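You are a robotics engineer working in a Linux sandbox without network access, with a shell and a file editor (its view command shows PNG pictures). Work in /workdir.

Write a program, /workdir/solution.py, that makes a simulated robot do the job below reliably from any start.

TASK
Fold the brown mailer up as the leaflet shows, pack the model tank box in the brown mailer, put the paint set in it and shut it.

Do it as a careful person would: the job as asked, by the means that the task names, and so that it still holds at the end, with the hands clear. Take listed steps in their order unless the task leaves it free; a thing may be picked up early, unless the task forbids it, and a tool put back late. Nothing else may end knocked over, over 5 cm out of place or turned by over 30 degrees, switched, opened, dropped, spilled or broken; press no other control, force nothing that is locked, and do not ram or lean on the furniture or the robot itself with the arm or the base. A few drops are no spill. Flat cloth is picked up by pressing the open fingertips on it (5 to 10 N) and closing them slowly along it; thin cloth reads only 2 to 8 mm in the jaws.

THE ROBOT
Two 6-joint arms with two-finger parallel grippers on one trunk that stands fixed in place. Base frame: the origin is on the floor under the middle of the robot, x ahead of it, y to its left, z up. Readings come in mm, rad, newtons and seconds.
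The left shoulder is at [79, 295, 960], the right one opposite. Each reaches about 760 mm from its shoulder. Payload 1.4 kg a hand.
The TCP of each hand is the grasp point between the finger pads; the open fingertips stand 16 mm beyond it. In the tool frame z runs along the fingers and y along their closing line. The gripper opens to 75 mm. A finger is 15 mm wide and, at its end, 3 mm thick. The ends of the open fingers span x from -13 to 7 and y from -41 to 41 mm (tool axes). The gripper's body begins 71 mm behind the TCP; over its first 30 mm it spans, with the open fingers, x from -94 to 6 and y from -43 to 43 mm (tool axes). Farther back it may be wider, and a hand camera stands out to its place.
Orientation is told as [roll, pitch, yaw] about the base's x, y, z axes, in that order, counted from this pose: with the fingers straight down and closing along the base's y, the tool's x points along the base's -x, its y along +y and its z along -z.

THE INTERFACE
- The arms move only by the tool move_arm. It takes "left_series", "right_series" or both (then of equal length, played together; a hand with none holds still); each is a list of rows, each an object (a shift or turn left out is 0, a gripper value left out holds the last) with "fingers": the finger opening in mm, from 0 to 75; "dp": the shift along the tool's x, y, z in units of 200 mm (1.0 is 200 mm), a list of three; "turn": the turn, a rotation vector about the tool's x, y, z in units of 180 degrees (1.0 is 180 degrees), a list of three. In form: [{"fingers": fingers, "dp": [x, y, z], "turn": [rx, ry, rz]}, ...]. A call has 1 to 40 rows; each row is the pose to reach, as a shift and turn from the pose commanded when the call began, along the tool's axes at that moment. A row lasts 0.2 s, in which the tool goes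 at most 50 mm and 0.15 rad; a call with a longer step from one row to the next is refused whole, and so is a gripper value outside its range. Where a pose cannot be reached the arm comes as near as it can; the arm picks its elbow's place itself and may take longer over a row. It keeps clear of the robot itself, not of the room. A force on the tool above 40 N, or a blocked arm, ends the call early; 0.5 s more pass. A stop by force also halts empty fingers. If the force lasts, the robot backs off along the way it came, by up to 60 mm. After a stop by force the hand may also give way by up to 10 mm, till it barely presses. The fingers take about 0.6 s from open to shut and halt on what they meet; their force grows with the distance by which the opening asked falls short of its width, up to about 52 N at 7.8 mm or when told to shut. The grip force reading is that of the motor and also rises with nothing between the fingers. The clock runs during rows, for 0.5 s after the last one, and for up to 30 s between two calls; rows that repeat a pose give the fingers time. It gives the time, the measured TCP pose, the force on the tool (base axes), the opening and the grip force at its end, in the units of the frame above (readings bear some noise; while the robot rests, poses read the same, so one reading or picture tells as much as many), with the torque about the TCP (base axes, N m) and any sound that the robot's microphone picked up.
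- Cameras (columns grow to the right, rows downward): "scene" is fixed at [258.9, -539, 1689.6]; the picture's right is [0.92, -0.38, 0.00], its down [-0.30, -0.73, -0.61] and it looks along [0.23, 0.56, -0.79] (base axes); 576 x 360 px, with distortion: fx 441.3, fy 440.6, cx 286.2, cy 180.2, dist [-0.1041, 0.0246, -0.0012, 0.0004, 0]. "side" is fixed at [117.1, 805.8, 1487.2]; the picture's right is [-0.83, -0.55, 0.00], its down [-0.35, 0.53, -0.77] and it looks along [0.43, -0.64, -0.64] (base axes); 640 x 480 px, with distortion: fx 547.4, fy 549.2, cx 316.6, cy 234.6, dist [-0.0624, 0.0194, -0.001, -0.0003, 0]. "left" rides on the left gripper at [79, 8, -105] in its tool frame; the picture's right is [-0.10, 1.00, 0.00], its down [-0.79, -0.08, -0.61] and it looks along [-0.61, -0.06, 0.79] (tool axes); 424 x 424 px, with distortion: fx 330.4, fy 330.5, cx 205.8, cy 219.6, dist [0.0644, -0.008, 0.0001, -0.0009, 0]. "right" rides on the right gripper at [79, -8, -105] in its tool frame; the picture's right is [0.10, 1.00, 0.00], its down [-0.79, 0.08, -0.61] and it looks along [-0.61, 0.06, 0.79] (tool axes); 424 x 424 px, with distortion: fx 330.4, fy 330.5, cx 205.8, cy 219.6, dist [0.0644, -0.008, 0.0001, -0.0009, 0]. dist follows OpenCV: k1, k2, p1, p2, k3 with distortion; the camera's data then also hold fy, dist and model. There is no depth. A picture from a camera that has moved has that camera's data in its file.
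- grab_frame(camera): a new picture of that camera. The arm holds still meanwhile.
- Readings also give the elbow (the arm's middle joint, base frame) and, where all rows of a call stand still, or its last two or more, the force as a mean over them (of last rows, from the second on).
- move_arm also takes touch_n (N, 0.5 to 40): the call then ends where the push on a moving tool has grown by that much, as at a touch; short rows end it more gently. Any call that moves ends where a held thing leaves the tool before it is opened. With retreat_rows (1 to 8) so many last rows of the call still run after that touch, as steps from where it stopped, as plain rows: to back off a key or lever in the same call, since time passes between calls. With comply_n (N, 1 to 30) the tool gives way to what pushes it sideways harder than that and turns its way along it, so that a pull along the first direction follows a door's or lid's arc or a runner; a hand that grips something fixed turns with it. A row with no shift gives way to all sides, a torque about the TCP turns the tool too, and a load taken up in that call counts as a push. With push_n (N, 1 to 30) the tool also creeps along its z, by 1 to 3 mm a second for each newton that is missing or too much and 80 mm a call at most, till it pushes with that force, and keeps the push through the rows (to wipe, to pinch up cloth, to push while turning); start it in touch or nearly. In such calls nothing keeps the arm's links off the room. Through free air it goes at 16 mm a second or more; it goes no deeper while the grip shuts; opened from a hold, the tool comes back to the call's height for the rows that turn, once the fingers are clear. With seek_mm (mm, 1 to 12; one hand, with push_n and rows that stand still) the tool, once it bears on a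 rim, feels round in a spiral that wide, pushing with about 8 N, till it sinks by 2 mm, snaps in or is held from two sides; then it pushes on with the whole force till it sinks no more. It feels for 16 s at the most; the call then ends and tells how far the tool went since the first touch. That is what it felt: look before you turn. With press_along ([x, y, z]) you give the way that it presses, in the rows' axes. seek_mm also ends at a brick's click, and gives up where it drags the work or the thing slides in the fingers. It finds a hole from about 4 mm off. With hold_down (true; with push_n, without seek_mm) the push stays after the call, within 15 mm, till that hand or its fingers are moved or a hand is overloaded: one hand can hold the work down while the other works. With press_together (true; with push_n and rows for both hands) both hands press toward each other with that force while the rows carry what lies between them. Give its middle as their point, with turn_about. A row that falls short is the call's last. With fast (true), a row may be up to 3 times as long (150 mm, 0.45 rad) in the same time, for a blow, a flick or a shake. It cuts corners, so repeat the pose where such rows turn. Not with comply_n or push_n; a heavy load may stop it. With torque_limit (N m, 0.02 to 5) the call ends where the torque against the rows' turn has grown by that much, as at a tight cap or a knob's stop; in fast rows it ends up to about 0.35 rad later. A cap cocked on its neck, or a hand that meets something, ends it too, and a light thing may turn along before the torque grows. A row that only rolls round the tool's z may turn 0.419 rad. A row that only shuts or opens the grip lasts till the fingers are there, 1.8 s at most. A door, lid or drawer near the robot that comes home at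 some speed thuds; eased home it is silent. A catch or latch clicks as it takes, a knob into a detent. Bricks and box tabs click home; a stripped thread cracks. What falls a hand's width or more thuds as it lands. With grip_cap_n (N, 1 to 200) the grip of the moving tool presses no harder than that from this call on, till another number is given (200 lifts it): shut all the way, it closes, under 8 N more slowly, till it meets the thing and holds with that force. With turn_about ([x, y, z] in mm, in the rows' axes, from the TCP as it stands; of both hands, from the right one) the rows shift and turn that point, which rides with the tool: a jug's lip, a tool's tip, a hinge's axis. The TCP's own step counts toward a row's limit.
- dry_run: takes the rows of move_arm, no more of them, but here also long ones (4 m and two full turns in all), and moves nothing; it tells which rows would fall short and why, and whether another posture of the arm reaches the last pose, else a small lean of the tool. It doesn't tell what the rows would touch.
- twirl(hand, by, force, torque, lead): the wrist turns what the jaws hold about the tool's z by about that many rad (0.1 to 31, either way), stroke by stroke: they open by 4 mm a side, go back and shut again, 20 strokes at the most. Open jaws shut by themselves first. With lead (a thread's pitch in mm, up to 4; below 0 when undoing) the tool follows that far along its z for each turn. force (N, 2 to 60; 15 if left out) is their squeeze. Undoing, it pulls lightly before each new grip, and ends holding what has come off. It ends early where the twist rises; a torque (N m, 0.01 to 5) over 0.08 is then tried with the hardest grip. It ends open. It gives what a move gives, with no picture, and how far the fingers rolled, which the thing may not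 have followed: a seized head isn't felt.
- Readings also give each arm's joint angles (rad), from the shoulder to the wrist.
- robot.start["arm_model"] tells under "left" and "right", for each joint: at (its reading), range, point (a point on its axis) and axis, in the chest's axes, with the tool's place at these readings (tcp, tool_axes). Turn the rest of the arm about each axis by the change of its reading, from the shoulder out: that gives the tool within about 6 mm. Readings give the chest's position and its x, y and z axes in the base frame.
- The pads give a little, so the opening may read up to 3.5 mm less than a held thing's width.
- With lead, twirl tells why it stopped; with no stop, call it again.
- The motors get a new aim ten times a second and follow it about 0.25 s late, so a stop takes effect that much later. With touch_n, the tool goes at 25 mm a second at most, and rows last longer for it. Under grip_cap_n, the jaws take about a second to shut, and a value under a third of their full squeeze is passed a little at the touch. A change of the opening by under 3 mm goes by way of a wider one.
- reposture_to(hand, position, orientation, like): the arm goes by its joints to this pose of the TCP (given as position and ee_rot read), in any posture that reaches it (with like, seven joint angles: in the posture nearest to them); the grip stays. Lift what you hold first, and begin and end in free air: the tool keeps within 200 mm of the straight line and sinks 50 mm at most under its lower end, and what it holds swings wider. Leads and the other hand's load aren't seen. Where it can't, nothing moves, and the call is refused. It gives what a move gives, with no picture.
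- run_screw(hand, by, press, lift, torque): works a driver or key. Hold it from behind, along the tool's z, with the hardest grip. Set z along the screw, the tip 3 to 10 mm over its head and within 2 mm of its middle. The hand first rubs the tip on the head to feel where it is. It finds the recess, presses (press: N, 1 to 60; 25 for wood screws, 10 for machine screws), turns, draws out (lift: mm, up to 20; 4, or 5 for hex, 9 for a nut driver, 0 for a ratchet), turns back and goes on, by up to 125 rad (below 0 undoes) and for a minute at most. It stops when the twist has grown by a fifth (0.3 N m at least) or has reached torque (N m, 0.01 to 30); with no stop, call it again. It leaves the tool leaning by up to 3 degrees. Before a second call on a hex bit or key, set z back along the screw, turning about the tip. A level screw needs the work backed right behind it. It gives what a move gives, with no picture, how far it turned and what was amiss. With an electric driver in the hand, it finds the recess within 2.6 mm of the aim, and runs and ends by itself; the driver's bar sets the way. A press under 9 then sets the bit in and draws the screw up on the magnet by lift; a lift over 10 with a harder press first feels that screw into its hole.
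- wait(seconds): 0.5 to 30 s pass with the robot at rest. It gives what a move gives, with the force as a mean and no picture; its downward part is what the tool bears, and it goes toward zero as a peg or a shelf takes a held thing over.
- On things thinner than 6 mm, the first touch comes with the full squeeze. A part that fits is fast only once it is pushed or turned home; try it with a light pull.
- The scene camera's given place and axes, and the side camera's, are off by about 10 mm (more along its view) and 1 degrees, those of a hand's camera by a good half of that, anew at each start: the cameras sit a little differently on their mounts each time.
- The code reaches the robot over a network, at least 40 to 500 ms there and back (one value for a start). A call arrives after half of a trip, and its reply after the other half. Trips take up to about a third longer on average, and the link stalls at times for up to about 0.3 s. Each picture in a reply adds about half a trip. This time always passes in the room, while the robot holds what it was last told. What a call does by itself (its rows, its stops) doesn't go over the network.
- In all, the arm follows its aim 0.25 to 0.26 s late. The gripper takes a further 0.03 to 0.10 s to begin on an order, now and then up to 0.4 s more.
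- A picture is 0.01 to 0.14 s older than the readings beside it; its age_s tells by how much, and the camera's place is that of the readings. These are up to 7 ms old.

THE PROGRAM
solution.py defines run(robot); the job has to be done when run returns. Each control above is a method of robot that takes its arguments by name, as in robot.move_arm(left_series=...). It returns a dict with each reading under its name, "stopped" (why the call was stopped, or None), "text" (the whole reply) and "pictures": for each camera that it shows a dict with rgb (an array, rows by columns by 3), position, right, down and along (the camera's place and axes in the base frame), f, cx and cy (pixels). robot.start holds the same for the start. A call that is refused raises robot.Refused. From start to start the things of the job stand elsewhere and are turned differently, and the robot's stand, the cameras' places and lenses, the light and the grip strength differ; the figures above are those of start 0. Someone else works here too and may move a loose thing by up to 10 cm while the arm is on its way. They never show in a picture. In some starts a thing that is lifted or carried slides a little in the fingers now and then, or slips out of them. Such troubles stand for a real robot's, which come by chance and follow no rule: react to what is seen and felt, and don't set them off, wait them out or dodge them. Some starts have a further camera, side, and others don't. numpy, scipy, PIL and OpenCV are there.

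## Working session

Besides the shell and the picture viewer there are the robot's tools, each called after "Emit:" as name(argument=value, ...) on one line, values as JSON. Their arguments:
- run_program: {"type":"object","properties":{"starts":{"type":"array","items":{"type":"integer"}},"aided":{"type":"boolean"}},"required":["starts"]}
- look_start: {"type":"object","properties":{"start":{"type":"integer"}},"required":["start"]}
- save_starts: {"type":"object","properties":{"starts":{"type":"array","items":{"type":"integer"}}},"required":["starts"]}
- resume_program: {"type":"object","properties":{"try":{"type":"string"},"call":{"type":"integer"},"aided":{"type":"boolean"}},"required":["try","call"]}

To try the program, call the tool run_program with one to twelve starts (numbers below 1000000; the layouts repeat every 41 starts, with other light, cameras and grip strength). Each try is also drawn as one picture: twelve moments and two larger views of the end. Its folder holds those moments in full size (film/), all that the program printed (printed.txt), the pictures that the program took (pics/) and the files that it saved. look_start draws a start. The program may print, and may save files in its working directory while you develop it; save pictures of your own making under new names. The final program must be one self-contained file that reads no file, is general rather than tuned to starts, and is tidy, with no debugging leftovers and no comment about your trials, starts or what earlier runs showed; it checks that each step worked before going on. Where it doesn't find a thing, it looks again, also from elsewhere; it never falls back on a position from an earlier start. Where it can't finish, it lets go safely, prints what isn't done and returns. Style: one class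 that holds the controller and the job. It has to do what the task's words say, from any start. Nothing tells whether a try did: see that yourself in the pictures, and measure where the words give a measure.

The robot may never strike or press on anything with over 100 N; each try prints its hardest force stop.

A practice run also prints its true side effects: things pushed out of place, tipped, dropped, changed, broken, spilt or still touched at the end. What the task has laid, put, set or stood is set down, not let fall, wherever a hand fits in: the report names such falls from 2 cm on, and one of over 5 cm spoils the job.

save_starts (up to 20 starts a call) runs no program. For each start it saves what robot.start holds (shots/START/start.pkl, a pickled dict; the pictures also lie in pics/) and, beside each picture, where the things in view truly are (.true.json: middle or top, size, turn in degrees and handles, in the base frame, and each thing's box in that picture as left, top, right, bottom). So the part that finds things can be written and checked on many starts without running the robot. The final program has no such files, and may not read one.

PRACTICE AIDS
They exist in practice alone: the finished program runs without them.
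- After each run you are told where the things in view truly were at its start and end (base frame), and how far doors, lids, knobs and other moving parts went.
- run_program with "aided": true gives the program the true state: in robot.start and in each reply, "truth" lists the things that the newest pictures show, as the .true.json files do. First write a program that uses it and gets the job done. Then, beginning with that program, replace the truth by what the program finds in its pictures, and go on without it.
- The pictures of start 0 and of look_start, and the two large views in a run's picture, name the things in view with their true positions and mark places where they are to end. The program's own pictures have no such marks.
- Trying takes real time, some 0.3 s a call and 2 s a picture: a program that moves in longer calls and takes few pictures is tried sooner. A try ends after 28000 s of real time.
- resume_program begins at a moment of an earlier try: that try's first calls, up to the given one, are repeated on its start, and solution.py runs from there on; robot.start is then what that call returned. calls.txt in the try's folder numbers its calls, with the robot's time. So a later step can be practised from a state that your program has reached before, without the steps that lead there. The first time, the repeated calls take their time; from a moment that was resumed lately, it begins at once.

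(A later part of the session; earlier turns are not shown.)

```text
truly, parts that move: brown mailer left front ear turns from 90 (shut) to 0 (open) degrees: -0 at the start, -1 to 166.1 on the way, 89.5 at the end; brown mailer left wall top turns from 90 (shut) to 0 (open) degrees: -0 at the start, -0.4 to 96 on the way, 89.8 at the end; brown mailer left outer wall turns from 90 (shut) to 0 (open) degrees: -0 at the start, -0 to 90.4 on the way, 89.6 at the end; brown mailer left inner wall turns from 90 (shut) to 0 (open) degrees: -0 at the start, -0 to 111.8 on the way, 89.5 at the end; brown mailer front wall turns from 90 (shut) to 0 (open) degrees: 0 at the start, 0 to 131.1 on the way, 91.2 at the end; brown mailer left back ear turns from 90 (shut) to 0 (open) degrees: 0 at the start, -34.2 to 172 on the way, 89.5 at the end; brown mailer back wall turns from 90 (shut) to 0 (open) degrees: -0 at the start, -0.1 to 151.3 on the way, 91.3 at the end; brown mailer right inner wall turns from 90 (shut) to 0 (open) degrees: -0 at the start, -0.1 to 111.3 on the way, 91.6 at the end
Not done: shut the lid. troubles 4

start 142: the program ran to its end; ended at 1166 s after 580 calls; force stops 0; side effects: model tank box was let fall 4 cm into its place; picture: runs/072_start142/film.png
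truly, at the start (base frame, mm): brown mailer middle [419.0, -96.0, 751.0], turned -88.0 degrees; model tank box middle [452.0, 211.0, 760.0], turned 92.0 degrees; brown mailer inside top [423.0, -96.0, 753.0], turned -88.0 degrees; paint set middle [593.0, -261.0, 758.0], turned 10.0 degrees; brown mailer right inner wall middle [424.0, -282.0, 751.0], turned to -0.0 degrees (shut 90.0, open 0.0); brown mailer right front ear middle [342.0, -206.0, 751.0], turned to -0.0 degrees (shut 90.0, open 0.0); brown mailer right wall top middle [424.0, -249.0, 751.0], turned to -0.0 degrees (shut 90.0, open 0.0); mailer leaflet middle [621.0, 323.0, 883.0], turned -95.0 degrees; brown mailer right outer wall middle [423.0, -215.0, 751.0], turned to -0.0 degrees (shut 90.0, open 0.0); brown mailer left inner wall middle [414.0, 89.0, 751.0], turned to -0.0 degrees (shut 90.0, open 0.0); brown mailer right back ear middle [503.0, -202.0, 751.0], turned to 0.0 degrees (shut 90.0, open 0.0); brown mailer left wall top middle [415.0, 56.0, 751.0], turned to -0.0 degrees (shut 90.0, open 0.0)
truly, at the end (base frame, mm): brown mailer middle [455.0, -79.0, 751.0], turned -79.0 degrees; model tank box middle [451.0, -75.0, 763.0], turned 97.0 degrees; paint set middle [452.0, -82.0, 782.0], turned 98.0 degrees; brown mailer tuck flap middle [397.0, -89.0, 868.0], turned to 39.7 degrees (shut 90.0, open 0.0); brown mailer right lid wing middle [465.0, -154.0, 823.0], turned to 92.3 degrees (shut 90.0, open 0.0); brown mailer right wall top middle [470.0, -162.0, 813.0], turned to 86.6 degrees (shut 90.0, open 0.0); brown mailer right outer wall middle [471.0, -166.0, 782.0], turned to 89.6 degrees (shut 90.0, open 0.0); brown mailer front wall middle [405.0, -88.0, 782.0], turned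 to 91.2 degrees (shut 90.0, open 0.0); brown mailer lid middle [464.0, -77.0, 841.0], turned to 53.5 degrees (shut 90.0, open 0.0); mailer leaflet middle [622.0, 323.0, 883.0], turned -95.0 degrees; brown mailer back wall middle [505.0, -69.0, 782.0], turned to 91.3 degrees (shut 90.0, open 0.0); brown mailer left lid wing middle [437.0, -5.0, 823.0], turned to 92.9 degrees (shut 90.0, open 0.0); brown mailer left wall top middle [439.0, 5.0, 812.0], turned to 94.3 degrees (shut 90.0, open 0.0); brown mailer left outer wall middle [438.0, 8.0, 782.0], turned to 89.6 degrees (shut 90.0, open 0.0); brown mailer left inner wall middle [440.0, 1.0, 782.0], turned to 85.0 degrees (shut 90.0, open 0.0)
truly, parts that move: brown mailer right inner wall turns from 90 (shut) to 0 (open) degrees: -0 at the start, -0 to 108.9 on the way, 92.7 at the end; brown mailer right front ear turns from 90 (shut) to 0 (open) degrees: -0 at the start, -1.4 to 166.5 on the way, 89.5 at the end; brown mailer right wall top turns from 90 (shut) to 0 (open) degrees: -0 at the start, -0 to 99 on the way, 86.6 at the end; brown mailer right outer wall turns from 90 (shut) to 0 (open) degrees: -0 at the start, -0 to 90.4 on the way, 89.6 at the end; brown mailer left inner wall turns from 90 (shut) to 0 (open) degrees: -0 at the start, -0 to 109.4 on the way, 85 at the end; brown mailer right back ear turns from 90 (shut) to 0 (open) degrees: 0 at the start, -44.1 to 172 on the way, 89.5 at the end; brown mailer left wall top turns from 90 (shut) to 0 (open) degrees: -0 at the start, -0.4 to 99.1 on the way, 94.3 at the end; brown mailer front wall turns from 90 (shut) to 0 (open) degrees: 0 at the start, 0 to 130 on the way, 91.2 at the end
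Not done: shut the lid. troubles 4
```

```bash
cd /workdir; for s in 124 126 130 133; do echo == $s; sed -n '/== shut the lid/,$p' runs/072_start$s/log.txt | cut -c1-190; done; ls -la runs/072*/log.pkl
```

```text
== 124
== shut the lid 416
[419 t738] shut l q44
  land hold_side rise-0 l(79,-32,67) m(0,2,-2) F(-1,0,10) g20.1/0 [120.  25. -72.]
[427 t749] shut r q76 lid=1 tuck=1
[437 t766] shut r q72 e(3,3,-1) lid=0 tuck=49
[447 t788] shut r q78 e(3,9,-1) lid=50 tuck=44/41
Could not shut the lid yet: the tuck did not go in
  in shut:1780 l(108,-46,102) m(1,-0,-2) F(-0,1,-2) g20.4/0 r(165,-58,226) m(-3,-1,1) F(-1,1,0) g74.5/0
[449 t788]   truth front=90 back=91 lid=50 tuck=41 lfe=89 lbe=90 lo=90 lt=87 li=92 lw=91 rt=85 rw=92 x=378 y=-18 yaw=-97
[457 t801] script r q79 lid=49 tuck=46/41
[461 t808] shut l q57
  land hold_side rise0 l(82,-33,68) m(1,1,-2) F(0,-2,10) g19.7/0 [118.  24. -70.]
[467 t817] shut r q78 e(1,4,-1) tuck=41
[477 t835] shut r q73 e(2,8,-1) lid=52 tuck=50/39
Could not shut the lid yet: the tuck did not go in
  in shut:1780 l(109,-39,104) m(1,-0,-1) F(-0,-0,-2) g19.7/0 r(165,-73,225) m(-1,-1,0) F(-1,3,2) g75.1/0
[479 t835]   truth front=91 back=91 lid=52 tuck=39 lfe=90 lbe=90 lo=90 lt=87 li=92 lw=91 rt=84 rw=92 x=393 y=-17 yaw=-91
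[488 t850] script r q67 lid=52 tuck=53/39
[492 t858] shut l q57
  land hold_side rise1 l(82,-33,67) m(0,1,-3) F(-2,1,8) g20.2/0 [123.  14. -61.]
[500 t869] shut r q79 e(0,5,-0) tuck=39 lw=90/99
[510 t886] shut r q78 e(2,9,-0) lid=53 tuck=46/39
Could not shut the lid yet: the tuck did not go in
  in shut:1780 l(105,-43,105) m(2,0,-0) F(-1,0,-1) g20.1/0 r(165,-68,225) m(-2,-0,0) F(-1,2,0) g74.5/0
[512 t886]   truth front=91 back=91 lid=53 tuck=39 lfe=90 lbe=90 lo=90 lt=88 li=91 lw=91 rt=84 rw=91 x=406 y=-13 yaw=-88
[521 t902] script r q67 lid=52 tuck=50/39
[525 t909] shut l q63
  land hold_side rise1 l(83,-35,68) m(2,-1,-2) F(-0,0,10) g19.6/0 [124.  10. -56.]
[533 t920] shut r q70 e(-0,5,-0) tuck=39
[543 t938] shut r q72 e(1,8,0) lid=54 tuck=48/39
Could not shut the lid yet: the tuck did not go in
  in shut:1780 l(107,-46,106) m(0,-1,1) F(-1,2,-2) g19.6/0 r(168,-72,225) m(1,-0,-0) F(-1,2,0) g75.0/0
[545 t938]   truth front=91 back=91 lid=53 tuck=39 lfe=90 lbe=90 lo=90 lt=88 li=91 lw=91 rt=84 rw=91 x=423 y=-9 yaw=-84
Not done: shut the lid.
[552 t950] end tuck=39 lfe=90 lo=90 lt=88 li=91 lw=91 rfe=90 rbe=90 ro=90 rt=84 ri=95 rw=91 x=423 y=-9 yaw=-84
== 126
== shut the lid 462
[465 t870] shut l q45 e(-2,-4,-1) rw=83/92
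  land hold_side rise-1 l(80,-34,67) m(1,0,-2) F(-1,1,8) g19.7/0 [114.  14. -61.]
[473 t882] shut r q71 lid=-0 tuck=2
[482 t900] shut r q67 lid=-1 tuck=51
  TXT 485 stopped in row 14 (right hand): the held thing left the tool; the commanded pose is now the measured one
  reposture 491
[492 t922] shut r q29 e(1,27,2) lid=54/51 tuck=60/43 rw=86/92
[492 t922] shut r q-5 e(-14,38,12) back=82/91 lid=72/51 tuck=107/43
  search [395. -80.]
[496 t928] shut r q76 e(1,9,-1) lid=53 tuck=46/43 rw=85/92
Could not shut the lid yet: the tuck did not go in
  in shut:1780 l(107,-50,102) m(0,-2,-2) F(-0,0,-1) g19.6/0 r(175,-33,222) m(-1,0,-3) F(-0,-1,-2) g74.7/0
[498 t928]   truth front=91 back=91 lid=51 tuck=43 lo=90 lt=90 li=89 lw=92 rfe=90 ro=90 rt=84 ri=95 rw=92 x=400 y=-80 yaw=-100
  reposture 504
[507 t944] script r q78 lid=49 tuck=48/43
[511 t951] shut l q61 e(-4,-6,-1)
  land hold_side rise-1 l(83,-34,67) m(1,0,-2) F(-1,1,10) g20.5/0 [110.  16. -60.]
[519 t962] shut r q81 tuck=46/43 lw=89/96 rw=85/92
[529 t981] shut r q40 e(-3,12,3) front=81/91 lid=52 tuck=60/43
Could not shut the lid yet: the tuck did not go in
  in shut:1780 l(99,-39,102) m(1,-1,-2) F(-2,0,-2) g20.5/0 r(172,-79,227) m(-1,-1,2) F(-0,2,0) g74.9/0
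[531 t981]   truth front=91 back=91 lid=52 tuck=43 lo=90 lt=91 lw=92 rfe=90 ro=90 rt=84 ri=95 rw=92 x=420 y=-78 yaw=-96
[540 t997] script r q79 lid=53 tuck=45
[544 t1005] shut l q62 e(-4,-5,-1) lw=85/92
  land hold_side rise-0 l(81,-36,66) m(-0,-2,-3) F(-1,2,9) g19.7/0 [110.  12. -56.]
[552 t1016] shut r q82 tuck=45 lw=89/100
[562 t1035] shut r q54 e(1,13,-0) front=82/91 lid=54 tuck=49/43
Could not shut the lid yet: the tuck did not go in
  in shut:1780 l(99,-42,103) m(1,-0,-1) F(-1,-0,-1) g19.8/0 r(177,-74,225) m(2,-2,0) F(0,2,1) g74.9/0
[564 t1035]   truth front=91 back=91 lid=53 tuck=43 lo=90 lt=91 lw=92 ro=90 rt=84 ri=95 rw=92 x=435 y=-75 yaw=-91
[573 t1051] script r q76 e(3,3,-0) lid=51 tuck=45
[577 t1059] shut l q64 e(-2,-5,-1)
  land hold_side rise0 l(82,-34,67) m(1,-0,-3) F(-0,3,10) g19.9/0 [112.   6. -49.]
[585 t1070] shut r q82 tuck=45
[594 t1088] shut r q57 e(-2,12,-0) lid=55 tuck=56/43
Could not shut the lid yet: the tuck did not go in
  in shut:1780 l(102,-41,105) m(1,-0,-0) F(-1,-0,-2) g19.9/0 r(174,-65,228) m(-0,2,3) F(-0,1,-0) g74.5/0
[596 t1088]   truth front=91 back=91 lid=53 tuck=43 lo=90 lt=91 lw=92 ro=90 rt=84 ri=96 rw=92 x=450 y=-73 yaw=-87
Not done: shut the lid.
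[603 t1102] end front=91 back=91 lid=53 tuck=43 lo=90 lt=91 lw=92 ro=90 rt=84 ri=96 rw=92 x=450 y=-73 yaw=-87
== 130
== shut the lid 416
[419 t803] shut l q49
  land hold_side rise-0 l(79,-33,68) m(1,1,-1) F(0,1,9) g19.8/0 [123.  25. -76.]
[427 t814] shut r q72 e(-0,6,-0) lid=-2 tuck=2/-1
[437 t833] shut r q71 lid=1 tuck=51
[447 t856] shut r q33 e(3,17,-1) lid=55/51 tuck=56/44
[447 t856] shut r q32 e(3,17,-1) lid=55/51 tuck=57/44
  search [395.  35.]
[451 t861] shut r q11 e(2,30,-0) lid=71/51 tuck=104/44
[451 t861] shut r q11 e(3,35,-0) lid=70/51 tuck=105/44
  search [390.  35.]
[455 t867] shut r q2 e(3,28,179) lid=91/51 tuck=87/44
[455 t867] shut r q-2 e(4,33,179) lid=92/51 tuck=88/44
Could not shut the lid yet: the mailer is not to be seen
  in shut:1777 look:1253 l(-88,39,104) m(-1,-0,-0) F(1,-0,-1) g19.8/0 r(-168,26,221) m(-0,1,-4) F(-0,3,-2) g75.0/0
[457 t867]   truth front=91 back=91 lid=51 tuck=44 lo=90 lt=89 lw=92 rfe=90 ro=90 rt=87 ri=92 rw=92 x=383 y=10 yaw=-97
[465 t884] script r q2 e(1,31,180) lid=91/51 tuck=87/44
[465 t884] script r q2 e(1,31,180) lid=91/51 tuck=87/44
  search [390.  65.]
[469 t889] script r q-19 e(5,59,179) lid=91/51 tuck=91/44
[469 t889] script r q-28 e(7,81,180) lid=87/51 tuck=92/44
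  search [365. 135.]
[473 t895] script r q-15 e(-7,100,-145) lid=89/51 tuck=92/44
[473 t895] script r q-15 e(-7,100,-145) lid=89/51 tuck=92/44
Could not shut the lid yet: the mailer is not to be seen
  in look:1253 l(-177,-11,175) m(1,-1,0) F(1,1,-0) g74.8/0 r(-132,109,220) m(1,4,-5) F(-1,2,-2) g75.0/0
[475 t895]   truth front=91 back=91 lid=51 tuck=44 lo=90 lt=89 lw=92 ri=92 x=383 y=10 yaw=-97
[483 t909] script r q-14 e(-6,100,-144) lid=89/51 tuck=90/44
[483 t909] script r q-16 e(-6,100,-144) lid=89/51 tuck=90/44
  search [385.  85.]
[487 t914] script r q2 e(-27,89,-145) front=78/91 back=97/91 lid=79/51 tuck=97/44
[487 t914] script r q-0 e(-27,93,-144) front=78/91 lid=81/51 tuck=97/44
  search [375. 105.]
[491 t919] script r q-7 e(-24,94,-144) front=79/91 lid=83/51 tuck=98/44
[491 t919] script r q-8 e(-23,95,-144) front=81/91 lid=85/51 tuck=95/44
Could not shut the lid yet: the mailer is not to be seen
  in look:1253 l(-207,-25,176) m(1,-1,1) F(0,-1,-1) g74.8/0 r(-129,113,225) m(-1,1,-0) F(0,-2,2) g75.0/0
[493 t919]   truth front=91 back=91 lid=51 tuck=44 lo=90 lt=89 lw=92 ri=92 x=383 y=10 yaw=-97
[501 t932] script r q-2 e(-23,101,-146) front=81/91 lid=83/51 tuck=95/44
[501 t932] script r q-2 e(-23,103,-146) front=81/91 lid=84/51 tuck=95/44
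  search [375. 110.]
[505 t938] script r q-4 e(-21,102,-144) front=85/91 lid=86/51 tuck=94/44
[505 t938] script r q-4 e(-21,102,-144) front=85/91 lid=85/51 tuck=94/44
  search [375. 110.]
[509 t943] script r q-5 e(-20,101,-144) front=84/91 lid=85/51 tuck=95/44
[509 t943] script r q-3 e(-19,104,-144) lid=86/51 tuck=94/44
Could not shut the lid yet: the mailer is not to be seen
  in look:1253 l(-202,-24,176) m(1,-2,2) F(1,0,-1) g74.8/0 r(-129,114,223) m(-1,1,-2) F(-1,2,-1) g75.0/0
[511 t943]   truth front=91 back=91 lid=51 tuck=44 lo=90 lt=89 lw=92 ri=92 x=383 y=10 yaw=-97
Not done: shut the lid.
[517 t953] end front=91 back=91 lid=51 tuck=44 lo=90 lt=89 lw=92 ri=92 x=383 y=10 yaw=-97
== 133
== shut the lid 421
[424 t777] shut l q48 rw=81/92
  land hold_side rise-1 l(79,-34,67) m(0,0,-2) F(-0,1,10) g20.0/0 [119.  24. -70.]
[432 t788] shut r q73 lid=-2 tuck=2
[443 t807] shut r q71 lid=-0 tuck=51
  TXT 447 stopped in row 14 (right hand): the held thing left the tool; the commanded pose is now the measured one
  reposture 453
[454 t830] shut r q15 e(-2,24,4) lid=54/50 tuck=68/39
[454 t830] shut r q3 e(-7,50,10) back=85/91 lid=71/50 tuck=108/39
  search [400. -25.]
[458 t836] shut r q47 e(1,1,179) lid=90/50 tuck=91/39
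Could not shut the lid yet: the right hand cannot reach [433. -22. 846.]
  in shut:1781 press_lid:1541 travel:464 route:418 reach:229 l(-116,48,102) m(-1,-0,-2) F(0,-0,-1) g20.0/0 r(-167,7,224) m(0,-2,-1) F(1,2,-2) g75.0/0
[460 t836]   truth front=90 back=91 lid=50 tuck=39 lo=90 lt=85 lw=92 rfe=89 ro=90 rt=84 ri=95 rw=92 x=390 y=-25 yaw=-98
  reposture 466
[469 t852] script r q46 e(1,1,179) lid=90/50 tuck=90/39
Could not shut the lid yet: the right hand cannot reach [432. -22. 846.]
  in shut:1781 press_lid:1541 travel:464 route:418 reach:229 l(-309,146,175) m(-1,0,1) F(-0,1,-1) g75.2/0 r(-285,51,174) m(-0,-1,-0) F(-1,2,-1) g75.0/0
[472 t856]   truth front=90 back=91 lid=50 tuck=39 lo=90 lt=85 li=94 lw=92 ro=90 rt=84 ri=95 rw=92 x=390 y=-25 yaw=-98
[480 t866] script r q47 e(1,2,179) lid=90/50 tuck=90/39
Could not shut the lid yet: the right hand cannot reach [432. -20. 847.]
  in shut:1781 press_lid:1541 travel:464 route:418 reach:229 l(-308,145,176) m(-2,-0,2) F(1,2,-0) g75.2/0 r(-287,53,174) m(-0,1,-0) F(0,0,1) g75.0/0
[483 t870]   truth front=90 back=91 lid=50 tuck=39 lo=90 lt=85 li=94 lw=92 ro=90 rt=84 ri=95 rw=92 x=390 y=-25 yaw=-98
[491 t881] script r q47 e(0,2,179) lid=91/50 tuck=90/39
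Could not shut the lid yet: the right hand cannot reach [432. -21. 846.]
  in shut:1781 press_lid:1541 travel:464 route:418 reach:229 l(-309,144,177) m(-2,-1,2) F(-0,0,-0) g75.2/0 r(-285,52,174) m(1,-0,-1) F(1,1,2) g75.0/0
[494 t885]   truth front=90 back=91 lid=50 tuck=39 lo=90 lt=85 li=94 lw=92 ro=90 rt=84 ri=95 rw=92 x=390 y=-25 yaw=-98
Not done: shut the lid.
[500 t892] end front=90 back=91 lid=50 tuck=39 lo=90 lt=85 li=94 lw=92 ro=90 rt=84 ri=95 rw=92 x=390 y=-25 yaw=-98
-rw-r--r-- 1 agent agent 47760040 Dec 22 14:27 runs/072_start124/log.pkl
-rw-r--r-- 1 agent agent 52375438 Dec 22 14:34 runs/072_start125/log.pkl
-rw-r--r-- 1 agent agent 52838907 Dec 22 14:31 runs/072_start126/log.pkl
-rw-r--r-- 1 agent agent 50067161 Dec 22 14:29 runs/072_start127/log.pkl
-rw-r--r-- 1 agent agent 61257540 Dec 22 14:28 runs/072_start130/log.pkl
-rw-r--r-- 1 agent agent 50643891 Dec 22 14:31 runs/072_start131/log.pkl
-rw-r--r-- 1 agent agent 52921383 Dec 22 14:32 runs/072_start132/log.pkl
-rw-r--r-- 1 agent agent 45338954 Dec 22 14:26 runs/072_start133/log.pkl
-rw-r--r-- 1 agent agent 50070441 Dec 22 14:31 runs/072_start135/log.pkl
-rw-r--r-- 1 agent agent 48336629 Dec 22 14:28 runs/072_start138/log.pkl
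-rw-r--r-- 1 agent agent 53414839 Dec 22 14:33 runs/072_start139/log.pkl
-rw-r--r-- 1 agent agent 52262702 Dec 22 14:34 runs/072_start142/log.pkl
```

```bash
cd /workdir; for s in 138 142; do echo == $s; sed -n '/== pack the model/,/== fold the left/p' runs/072_start$s/log.txt | cut -c1-170; done; grep -h "Could\|TXT" runs/072*/log.txt | grep -v "click\|shut the lid" | cut -c1-170
```

```text
== 138
== pack the model tank box 274
[289 t552] pack l q73
[291] find_thing l model r0.4 at [324. 347.] e[-10.   2.   0.] 1 tilt0
[300] in hand [ 1.  -0.  -3.6] 2.0 model r3.4 at [325. 350.] e[-10.   5.  -1.] 1 tilt0
[303] in hand [ 0.5  0.  -2.6] 2.0 model r3.6 at [388. -35.] e[ 1. -2.  0.] 1 tilt1
[311 t594] pack l q66
[313] lies_inside l model r1.3 at [391. -32.] e[3. 0. 0.] 1 tilt0
== pack the paint set 313
[330 t626] pack r q60 e(4,2,1)
[332] find_thing r paint r0.4 at [ 657. -178.] e[2. 7. 0.] 1 tilt0
[342] in hand [-4.2  0.  -9.1] -7.0 paint r1.2 at [ 658. -178.] e[10.  9. -9.] 2 tilt1
  reposture 344
[345] in hand [ 1.   0.  -6.1] -6.0 paint r1.7 at [387. -41.] e[ 0.  3. -2.] 2 tilt6
[353 t662] pack r q63 e(2,5,2)
[355] lies_inside r paint r1.2 at [393. -35.] e[4. 4. 0.] 1 tilt0
== fold the left wing 355
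== 142
== pack the model tank box 279
[297 t638] pack l q71
[299] find_thing l model r0.4 at [320. 287.] e[5. 4. 0.] -1 tilt0
[307] in hand [-3.7 -0.  -1.7] -3.0 model r4.6 at [320. 286.] e[ 7.  2. -2.] -2 tilt0
[309] in hand [ -2.8   0.  -10. ] -12.0 model r1.9 at [ 390. -102.] e[ -0.  -1. -10.] -1 tilt1
[317 t676] pack l q67 e(-1,-5,-1)
[319] lies_inside l model r3.9 at [ 401. -117.] e[ 13. -21.   0.] -5 tilt0
== pack the paint set 319
[338 t713] take_front l q69 e(-2,-4,-2)
[355 t743] pack r q60
[357] find_thing r paint r0.4 at [ 637. -280.] e[ 1. -6.  0.] -1 tilt0
  reposture 359
[367] in hand [-3.   0.  -3.4] 0.0 paint r0.8 at [ 636. -280.] e[ 4. -3. -3.] -1 tilt1
[369] in hand [ 3.1  0.  -0.2] -2.0 paint r0.7 at [ 381. -106.] e[-2. -0.  1.] -1 tilt1
[377 t785] pack r q45 back=90/83
[379] lies_inside r paint r1.4 at [ 393. -103.] e[2. 1. 0.] -1 tilt0
== fold the left wing 379
Could not make room yet: the left hand found nothing to press on
  TXT 89 stopped in row 4 (right hand): the force on the tool passed its limit at 40 N (the readings are from after the stop); the commanded pose is now the measured one
  TXT 485 stopped in row 14 (right hand): the held thing left the tool; the commanded pose is now the measured one
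  TXT 462 stopped in row 14 (right hand): the held thing left the tool; the commanded pose is now the measured one
  TXT 88 stopped in row 4 (right hand): the force on the tool passed its limit at 40 N (the readings are from after the stop); the commanded pose is now the measured one
  TXT 469 stopped in row 14 (right hand): the held thing left the tool; the commanded pose is now the measured one
  TXT 457 stopped in row 14 (right hand): the held thing left the tool; the commanded pose is now the measured one
  TXT 447 stopped in row 14 (right hand): the held thing left the tool; the commanded pose is now the measured one
  TXT 465 stopped in row 14 (right hand): the held thing left the tool; the commanded pose is now the measured one
  TXT 444 stopped in row 14 (right hand): the held thing left the tool; the commanded pose is now the measured one
  TXT 497 stopped in row 14 (right hand): the held thing left the tool; the commanded pose is now the measured one
```

```bash
cd /workdir; ls; ls runs | tail -8; wc -l src/*.py; cat src/f_shut.py
```

```text
dev
pics
runs
shots
solution.py
src
start0
072_start130
072_start131
072_start132
072_start133
072_start135
072_start138
072_start139
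072_start142
   157 src/a_head.py
   317 src/b_arm.py
    84 src/c_model.py
    88 src/d_find.py
   221 src/d_see.py
   337 src/e_job.py
    98 src/e_look.py
   128 src/f_pack.py
   114 src/f_shut.py
   296 src/g_steps.py
     4 src/z_tail.py
  1844 total

    # ------------------------------------------------------------------ the lid

    def fold_wing(self, hand):
        """One fingertip sweeps the lid's wing round from behind, the other one backs the lid, and they pinch it flat."""
        base, name, lid = self.side(hand), hand + " wing", self.fold("lid")
        start, rotation = self.fold(name), self.tilted(0, 62)

        def sweeping(degrees, force=0, lean=0, clear=0, shift=(0, 0, 0)):
            point, onward = self.outside(hand, name, np.interp(degrees, (60, 85), (116, 120)), 164,
                                         clear + 3 * max(0, polar(degrees)[0]), {name: degrees, "lid": lid + lean})
            return self.spot(base, point + shift, rotation, 54, (-2, 27, 15.3), force * onward)

        def pinching(degrees, clear, force=0, opening=None):
            point = self.outside(hand, name, 122, 164, 0, {name: degrees})[0]
            gap = self.outside(hand, "lid", 0, 164, clear, {})[0][1] - point[1]
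            return self.spot(base, point, rotation, gap if opening is None else opening, (-2, gap / 2, 15.3), -force * U)

        def backing(u, gap):
            return self.spot(base, self.outside(hand, "lid", u, 164, 2, {})[0], rotation, gap, (-2, -gap / 2, 15.3))

        self.travel(**{hand: sweeping(start, clear=14, shift=(25, 0, 15))})
        self.move(pace=12, **{hand: sweeping(start, clear=14)})
        self.settle(hand)
        self.expect("back", 90, 3)
        sweep = [(10, 0.8, 5), (25, 1.7, 10), (45, 2, 10), (65, 2.4, 7), (85, 2.7, 2)]
        self.move(pace=10, **{hand: [sweeping(start)] + [sweeping(*row) for row in sweep if row[0] > start + 5]})
        self.move(pace=8, rest=1, **{hand: [pinching(*row) for row in ((100, 13, 2.8), (114, 7, 3), (128, 2, 2.7), (143, 1, 2.2), (157, 1, 1.5))]})
        self.move(cap=24, rest=5, **{hand: pinching(172, 1, 0, 0)})
        if self.reading[hand + "_opening"] < 1.5:
            return self.leave(hand, self.here(hand, base[:3, :3] @ (100, 15, 0)))
        self.move(pace=12, cap=200, **{hand: [backing(32, 30), backing(34, 55), backing(40, 75), backing(115, 75)]})
        self.expect(name, 92, 10)

    def hold_side(self, hand):
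        """Pins the mailer to the table by the top of a side wall, near its front end."""
        base, rotation, u = self.side(hand), self.tilted(0, 54), 83 if self.fold("lid") < 25 else 86
        self.travel(**{hand: self.spot(base, (u + 8, -34, 85), rotation, 20, (7, 0, 15))})
        self.move(pace=10, **{hand: self.spot(base, (u, -34, 72), rotation, 20, (7, 0, 15))})
        self.settle(hand)
        self.land(hand, self.spot(base, (u, -34, 64), rotation, 20, (7, 0, 15), -11 * Z))

    def bend_tuck(self, hand):
        """Grips the tuck from above and bends it as far over as the wrist goes."""
        lid, start, towards = self.fold("lid"), self.fold("tuck"), -SIDE[hand] * V

        def spot(degrees, lean=0, force=0, gap=3, opening=0, radius=32):
            crease = self.crease("tuck", towards, self.supposing(lid=lid + lean))
            return self.spot(crease, self.flap(25, radius, degrees, gap / 2)[0], self.tilted(0, 45, degrees - 90), opening,
                             far_pad(gap), force * np.array([0, -1.3, -1]))

        self.travel(**{hand: spot(start, gap=40, opening=40, radius=75)})
        self.move(pace=12, **{hand: spot(start, gap=40, opening=40)})
        self.settle(hand)
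        self.grip(hand, 0, cap=200, rest=3)
        self.check_grip(hand, "the tuck")
        bends = [spot(*row) for row in ((15, -8, 1.2), (30, -18, 2.2), (50, -22, 2.7), (70, -24, 3), (85, -25, 3.3),
                                        (94, -26, 3.5), (100, -26, 3.6), (106, -26, 3.7)) if row[0] > start]
        self.move(pace=10, rest=1, **{hand: [bend for bend in bends if self.solve(hand, bend.pose)[1] > 0.12]})
        self.move(pace=10, **{hand: [spot(80, -14, 1.5), spot(58, -2)]})
        self.grip(hand, 36, rest=2)
        self.move(**{hand: spot(58, -2, gap=36, opening=36, radius=80)})
        self.expect("tuck", 56, 10)

    def shut_lid(self, hand):
        """Presses the tuck under, takes tuck and lid between the fingertips and leads the tuck in behind the front wall."""
        base, holder, lid, tuck = self.side(hand), OTHER[hand], self.fold("lid"), min(self.fold("tuck"), 75)

        def on_tuck(lid, tuck, roll=0, press=0, shut=0, back=91, shift=(0, 0, 0)):
            folds = {"back": back, "lid": lid, "tuck": tuck}
            point, inward = self.outside(hand, "tuck", 25, 250, 0, folds)
            behind, onward = self.outside(hand, "lid", 25, 200, 0, folds)
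            gap = min(62, (point - behind) @ onward / -(np.r_[0, polar(roll)] @ onward)) if tuck > 90 else 62
            push = press * unit(self.outside(hand, "lid", 25, 112.4, 0, folds)[0] - point) + shut * onward
            return self.spot(base, point + shift, self.tilted(0, 25, roll), gap, near_pad(gap), push)

        def on_lid(lid, roll, gap, force):
            point, onward = self.outside(hand, "lid", 25, 175, 0, {"back": 91, "lid": lid})
            return self.spot(base, point, self.tilted(0, 25, roll), gap, far_pad(gap), force * onward)

        now = {"back": self.fold("back")}
        self.travel(**{hand: on_tuck(lid, tuck, shift=(0, 30, 6) if now["back"] + lid + tuck < 160 else (0, 5, 25), **now)})
        self.settle(hand)
        folding = [(6, 65, 0, 0.8, 0.7), (19, 75, 0, 1.6, 1.2), (26, 85, 0, 2.5, 1.6), (33, 96, 0, 3, 2.1), (40, 108, 4, 2.3, 2.7),
                   (47, 120, 16, 1.5, 3.2), (57, 120, 26, 1.5, 3.6)]
        path = [on_tuck(max(row[0], min(lid, 45)), *row[1:]) for row in folding if row[1] > tuck + 4]
        self.move(pace=8, cap=12, **{hand: [on_tuck(lid, tuck, **now)] + path[:-4]})
        aside = self.here(holder, 35 * Z - 35 * base[:3, 0])
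        self.move(pace=8, **{hand: path[-4:], holder: [self.here(holder), aside]})
        for press in (2, 4.5, 7):
            self.move(pace=8, rest=2, **{hand: on_tuck(68, 120, 34, press, 3.2 + press / 2)})
            if self.tool(hand)[2, 3] - self.here(hand).pose[2, 3] < 4.5:
                break
        else:
            raise Trouble("the lid does not come down")
        self.move(pace=8, cap=200, rest=1, **{hand: [on_lid(72, 12, 47, 5), on_lid(79, 0, 62, 6), on_lid(86, 0, 62, 8),
                                                     on_lid(91, 0, 62, 11)]})
        self.lift_off(hand, 50)
        self.expect("back", 91, 2)
        self.expect("lid", 88, 10)
        self.expect("tuck", 92, 5)

    def press_lid(self, hand):
        """Presses the lid home near its front edge."""
        lid = self.fold("lid")

        def spot(lid, clear=0, force=0):
            point, onward = self.outside(hand, "lid", 10, 196, clear, {"lid": lid})
            return self.spot(self.side(hand), point, self.tilted(0, 20), 0, POINT, force * onward)

        self.travel(**{hand: spot(lid, 20)})
        self.move(pace=8, **{hand: [spot(lid), spot((lid + 92) / 2, 0, 4), spot(93, 0, 6)]})
        self.move(rest=2, **{hand: spot(93, 0, 14)})
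        self.lift_off(hand, 50)
```

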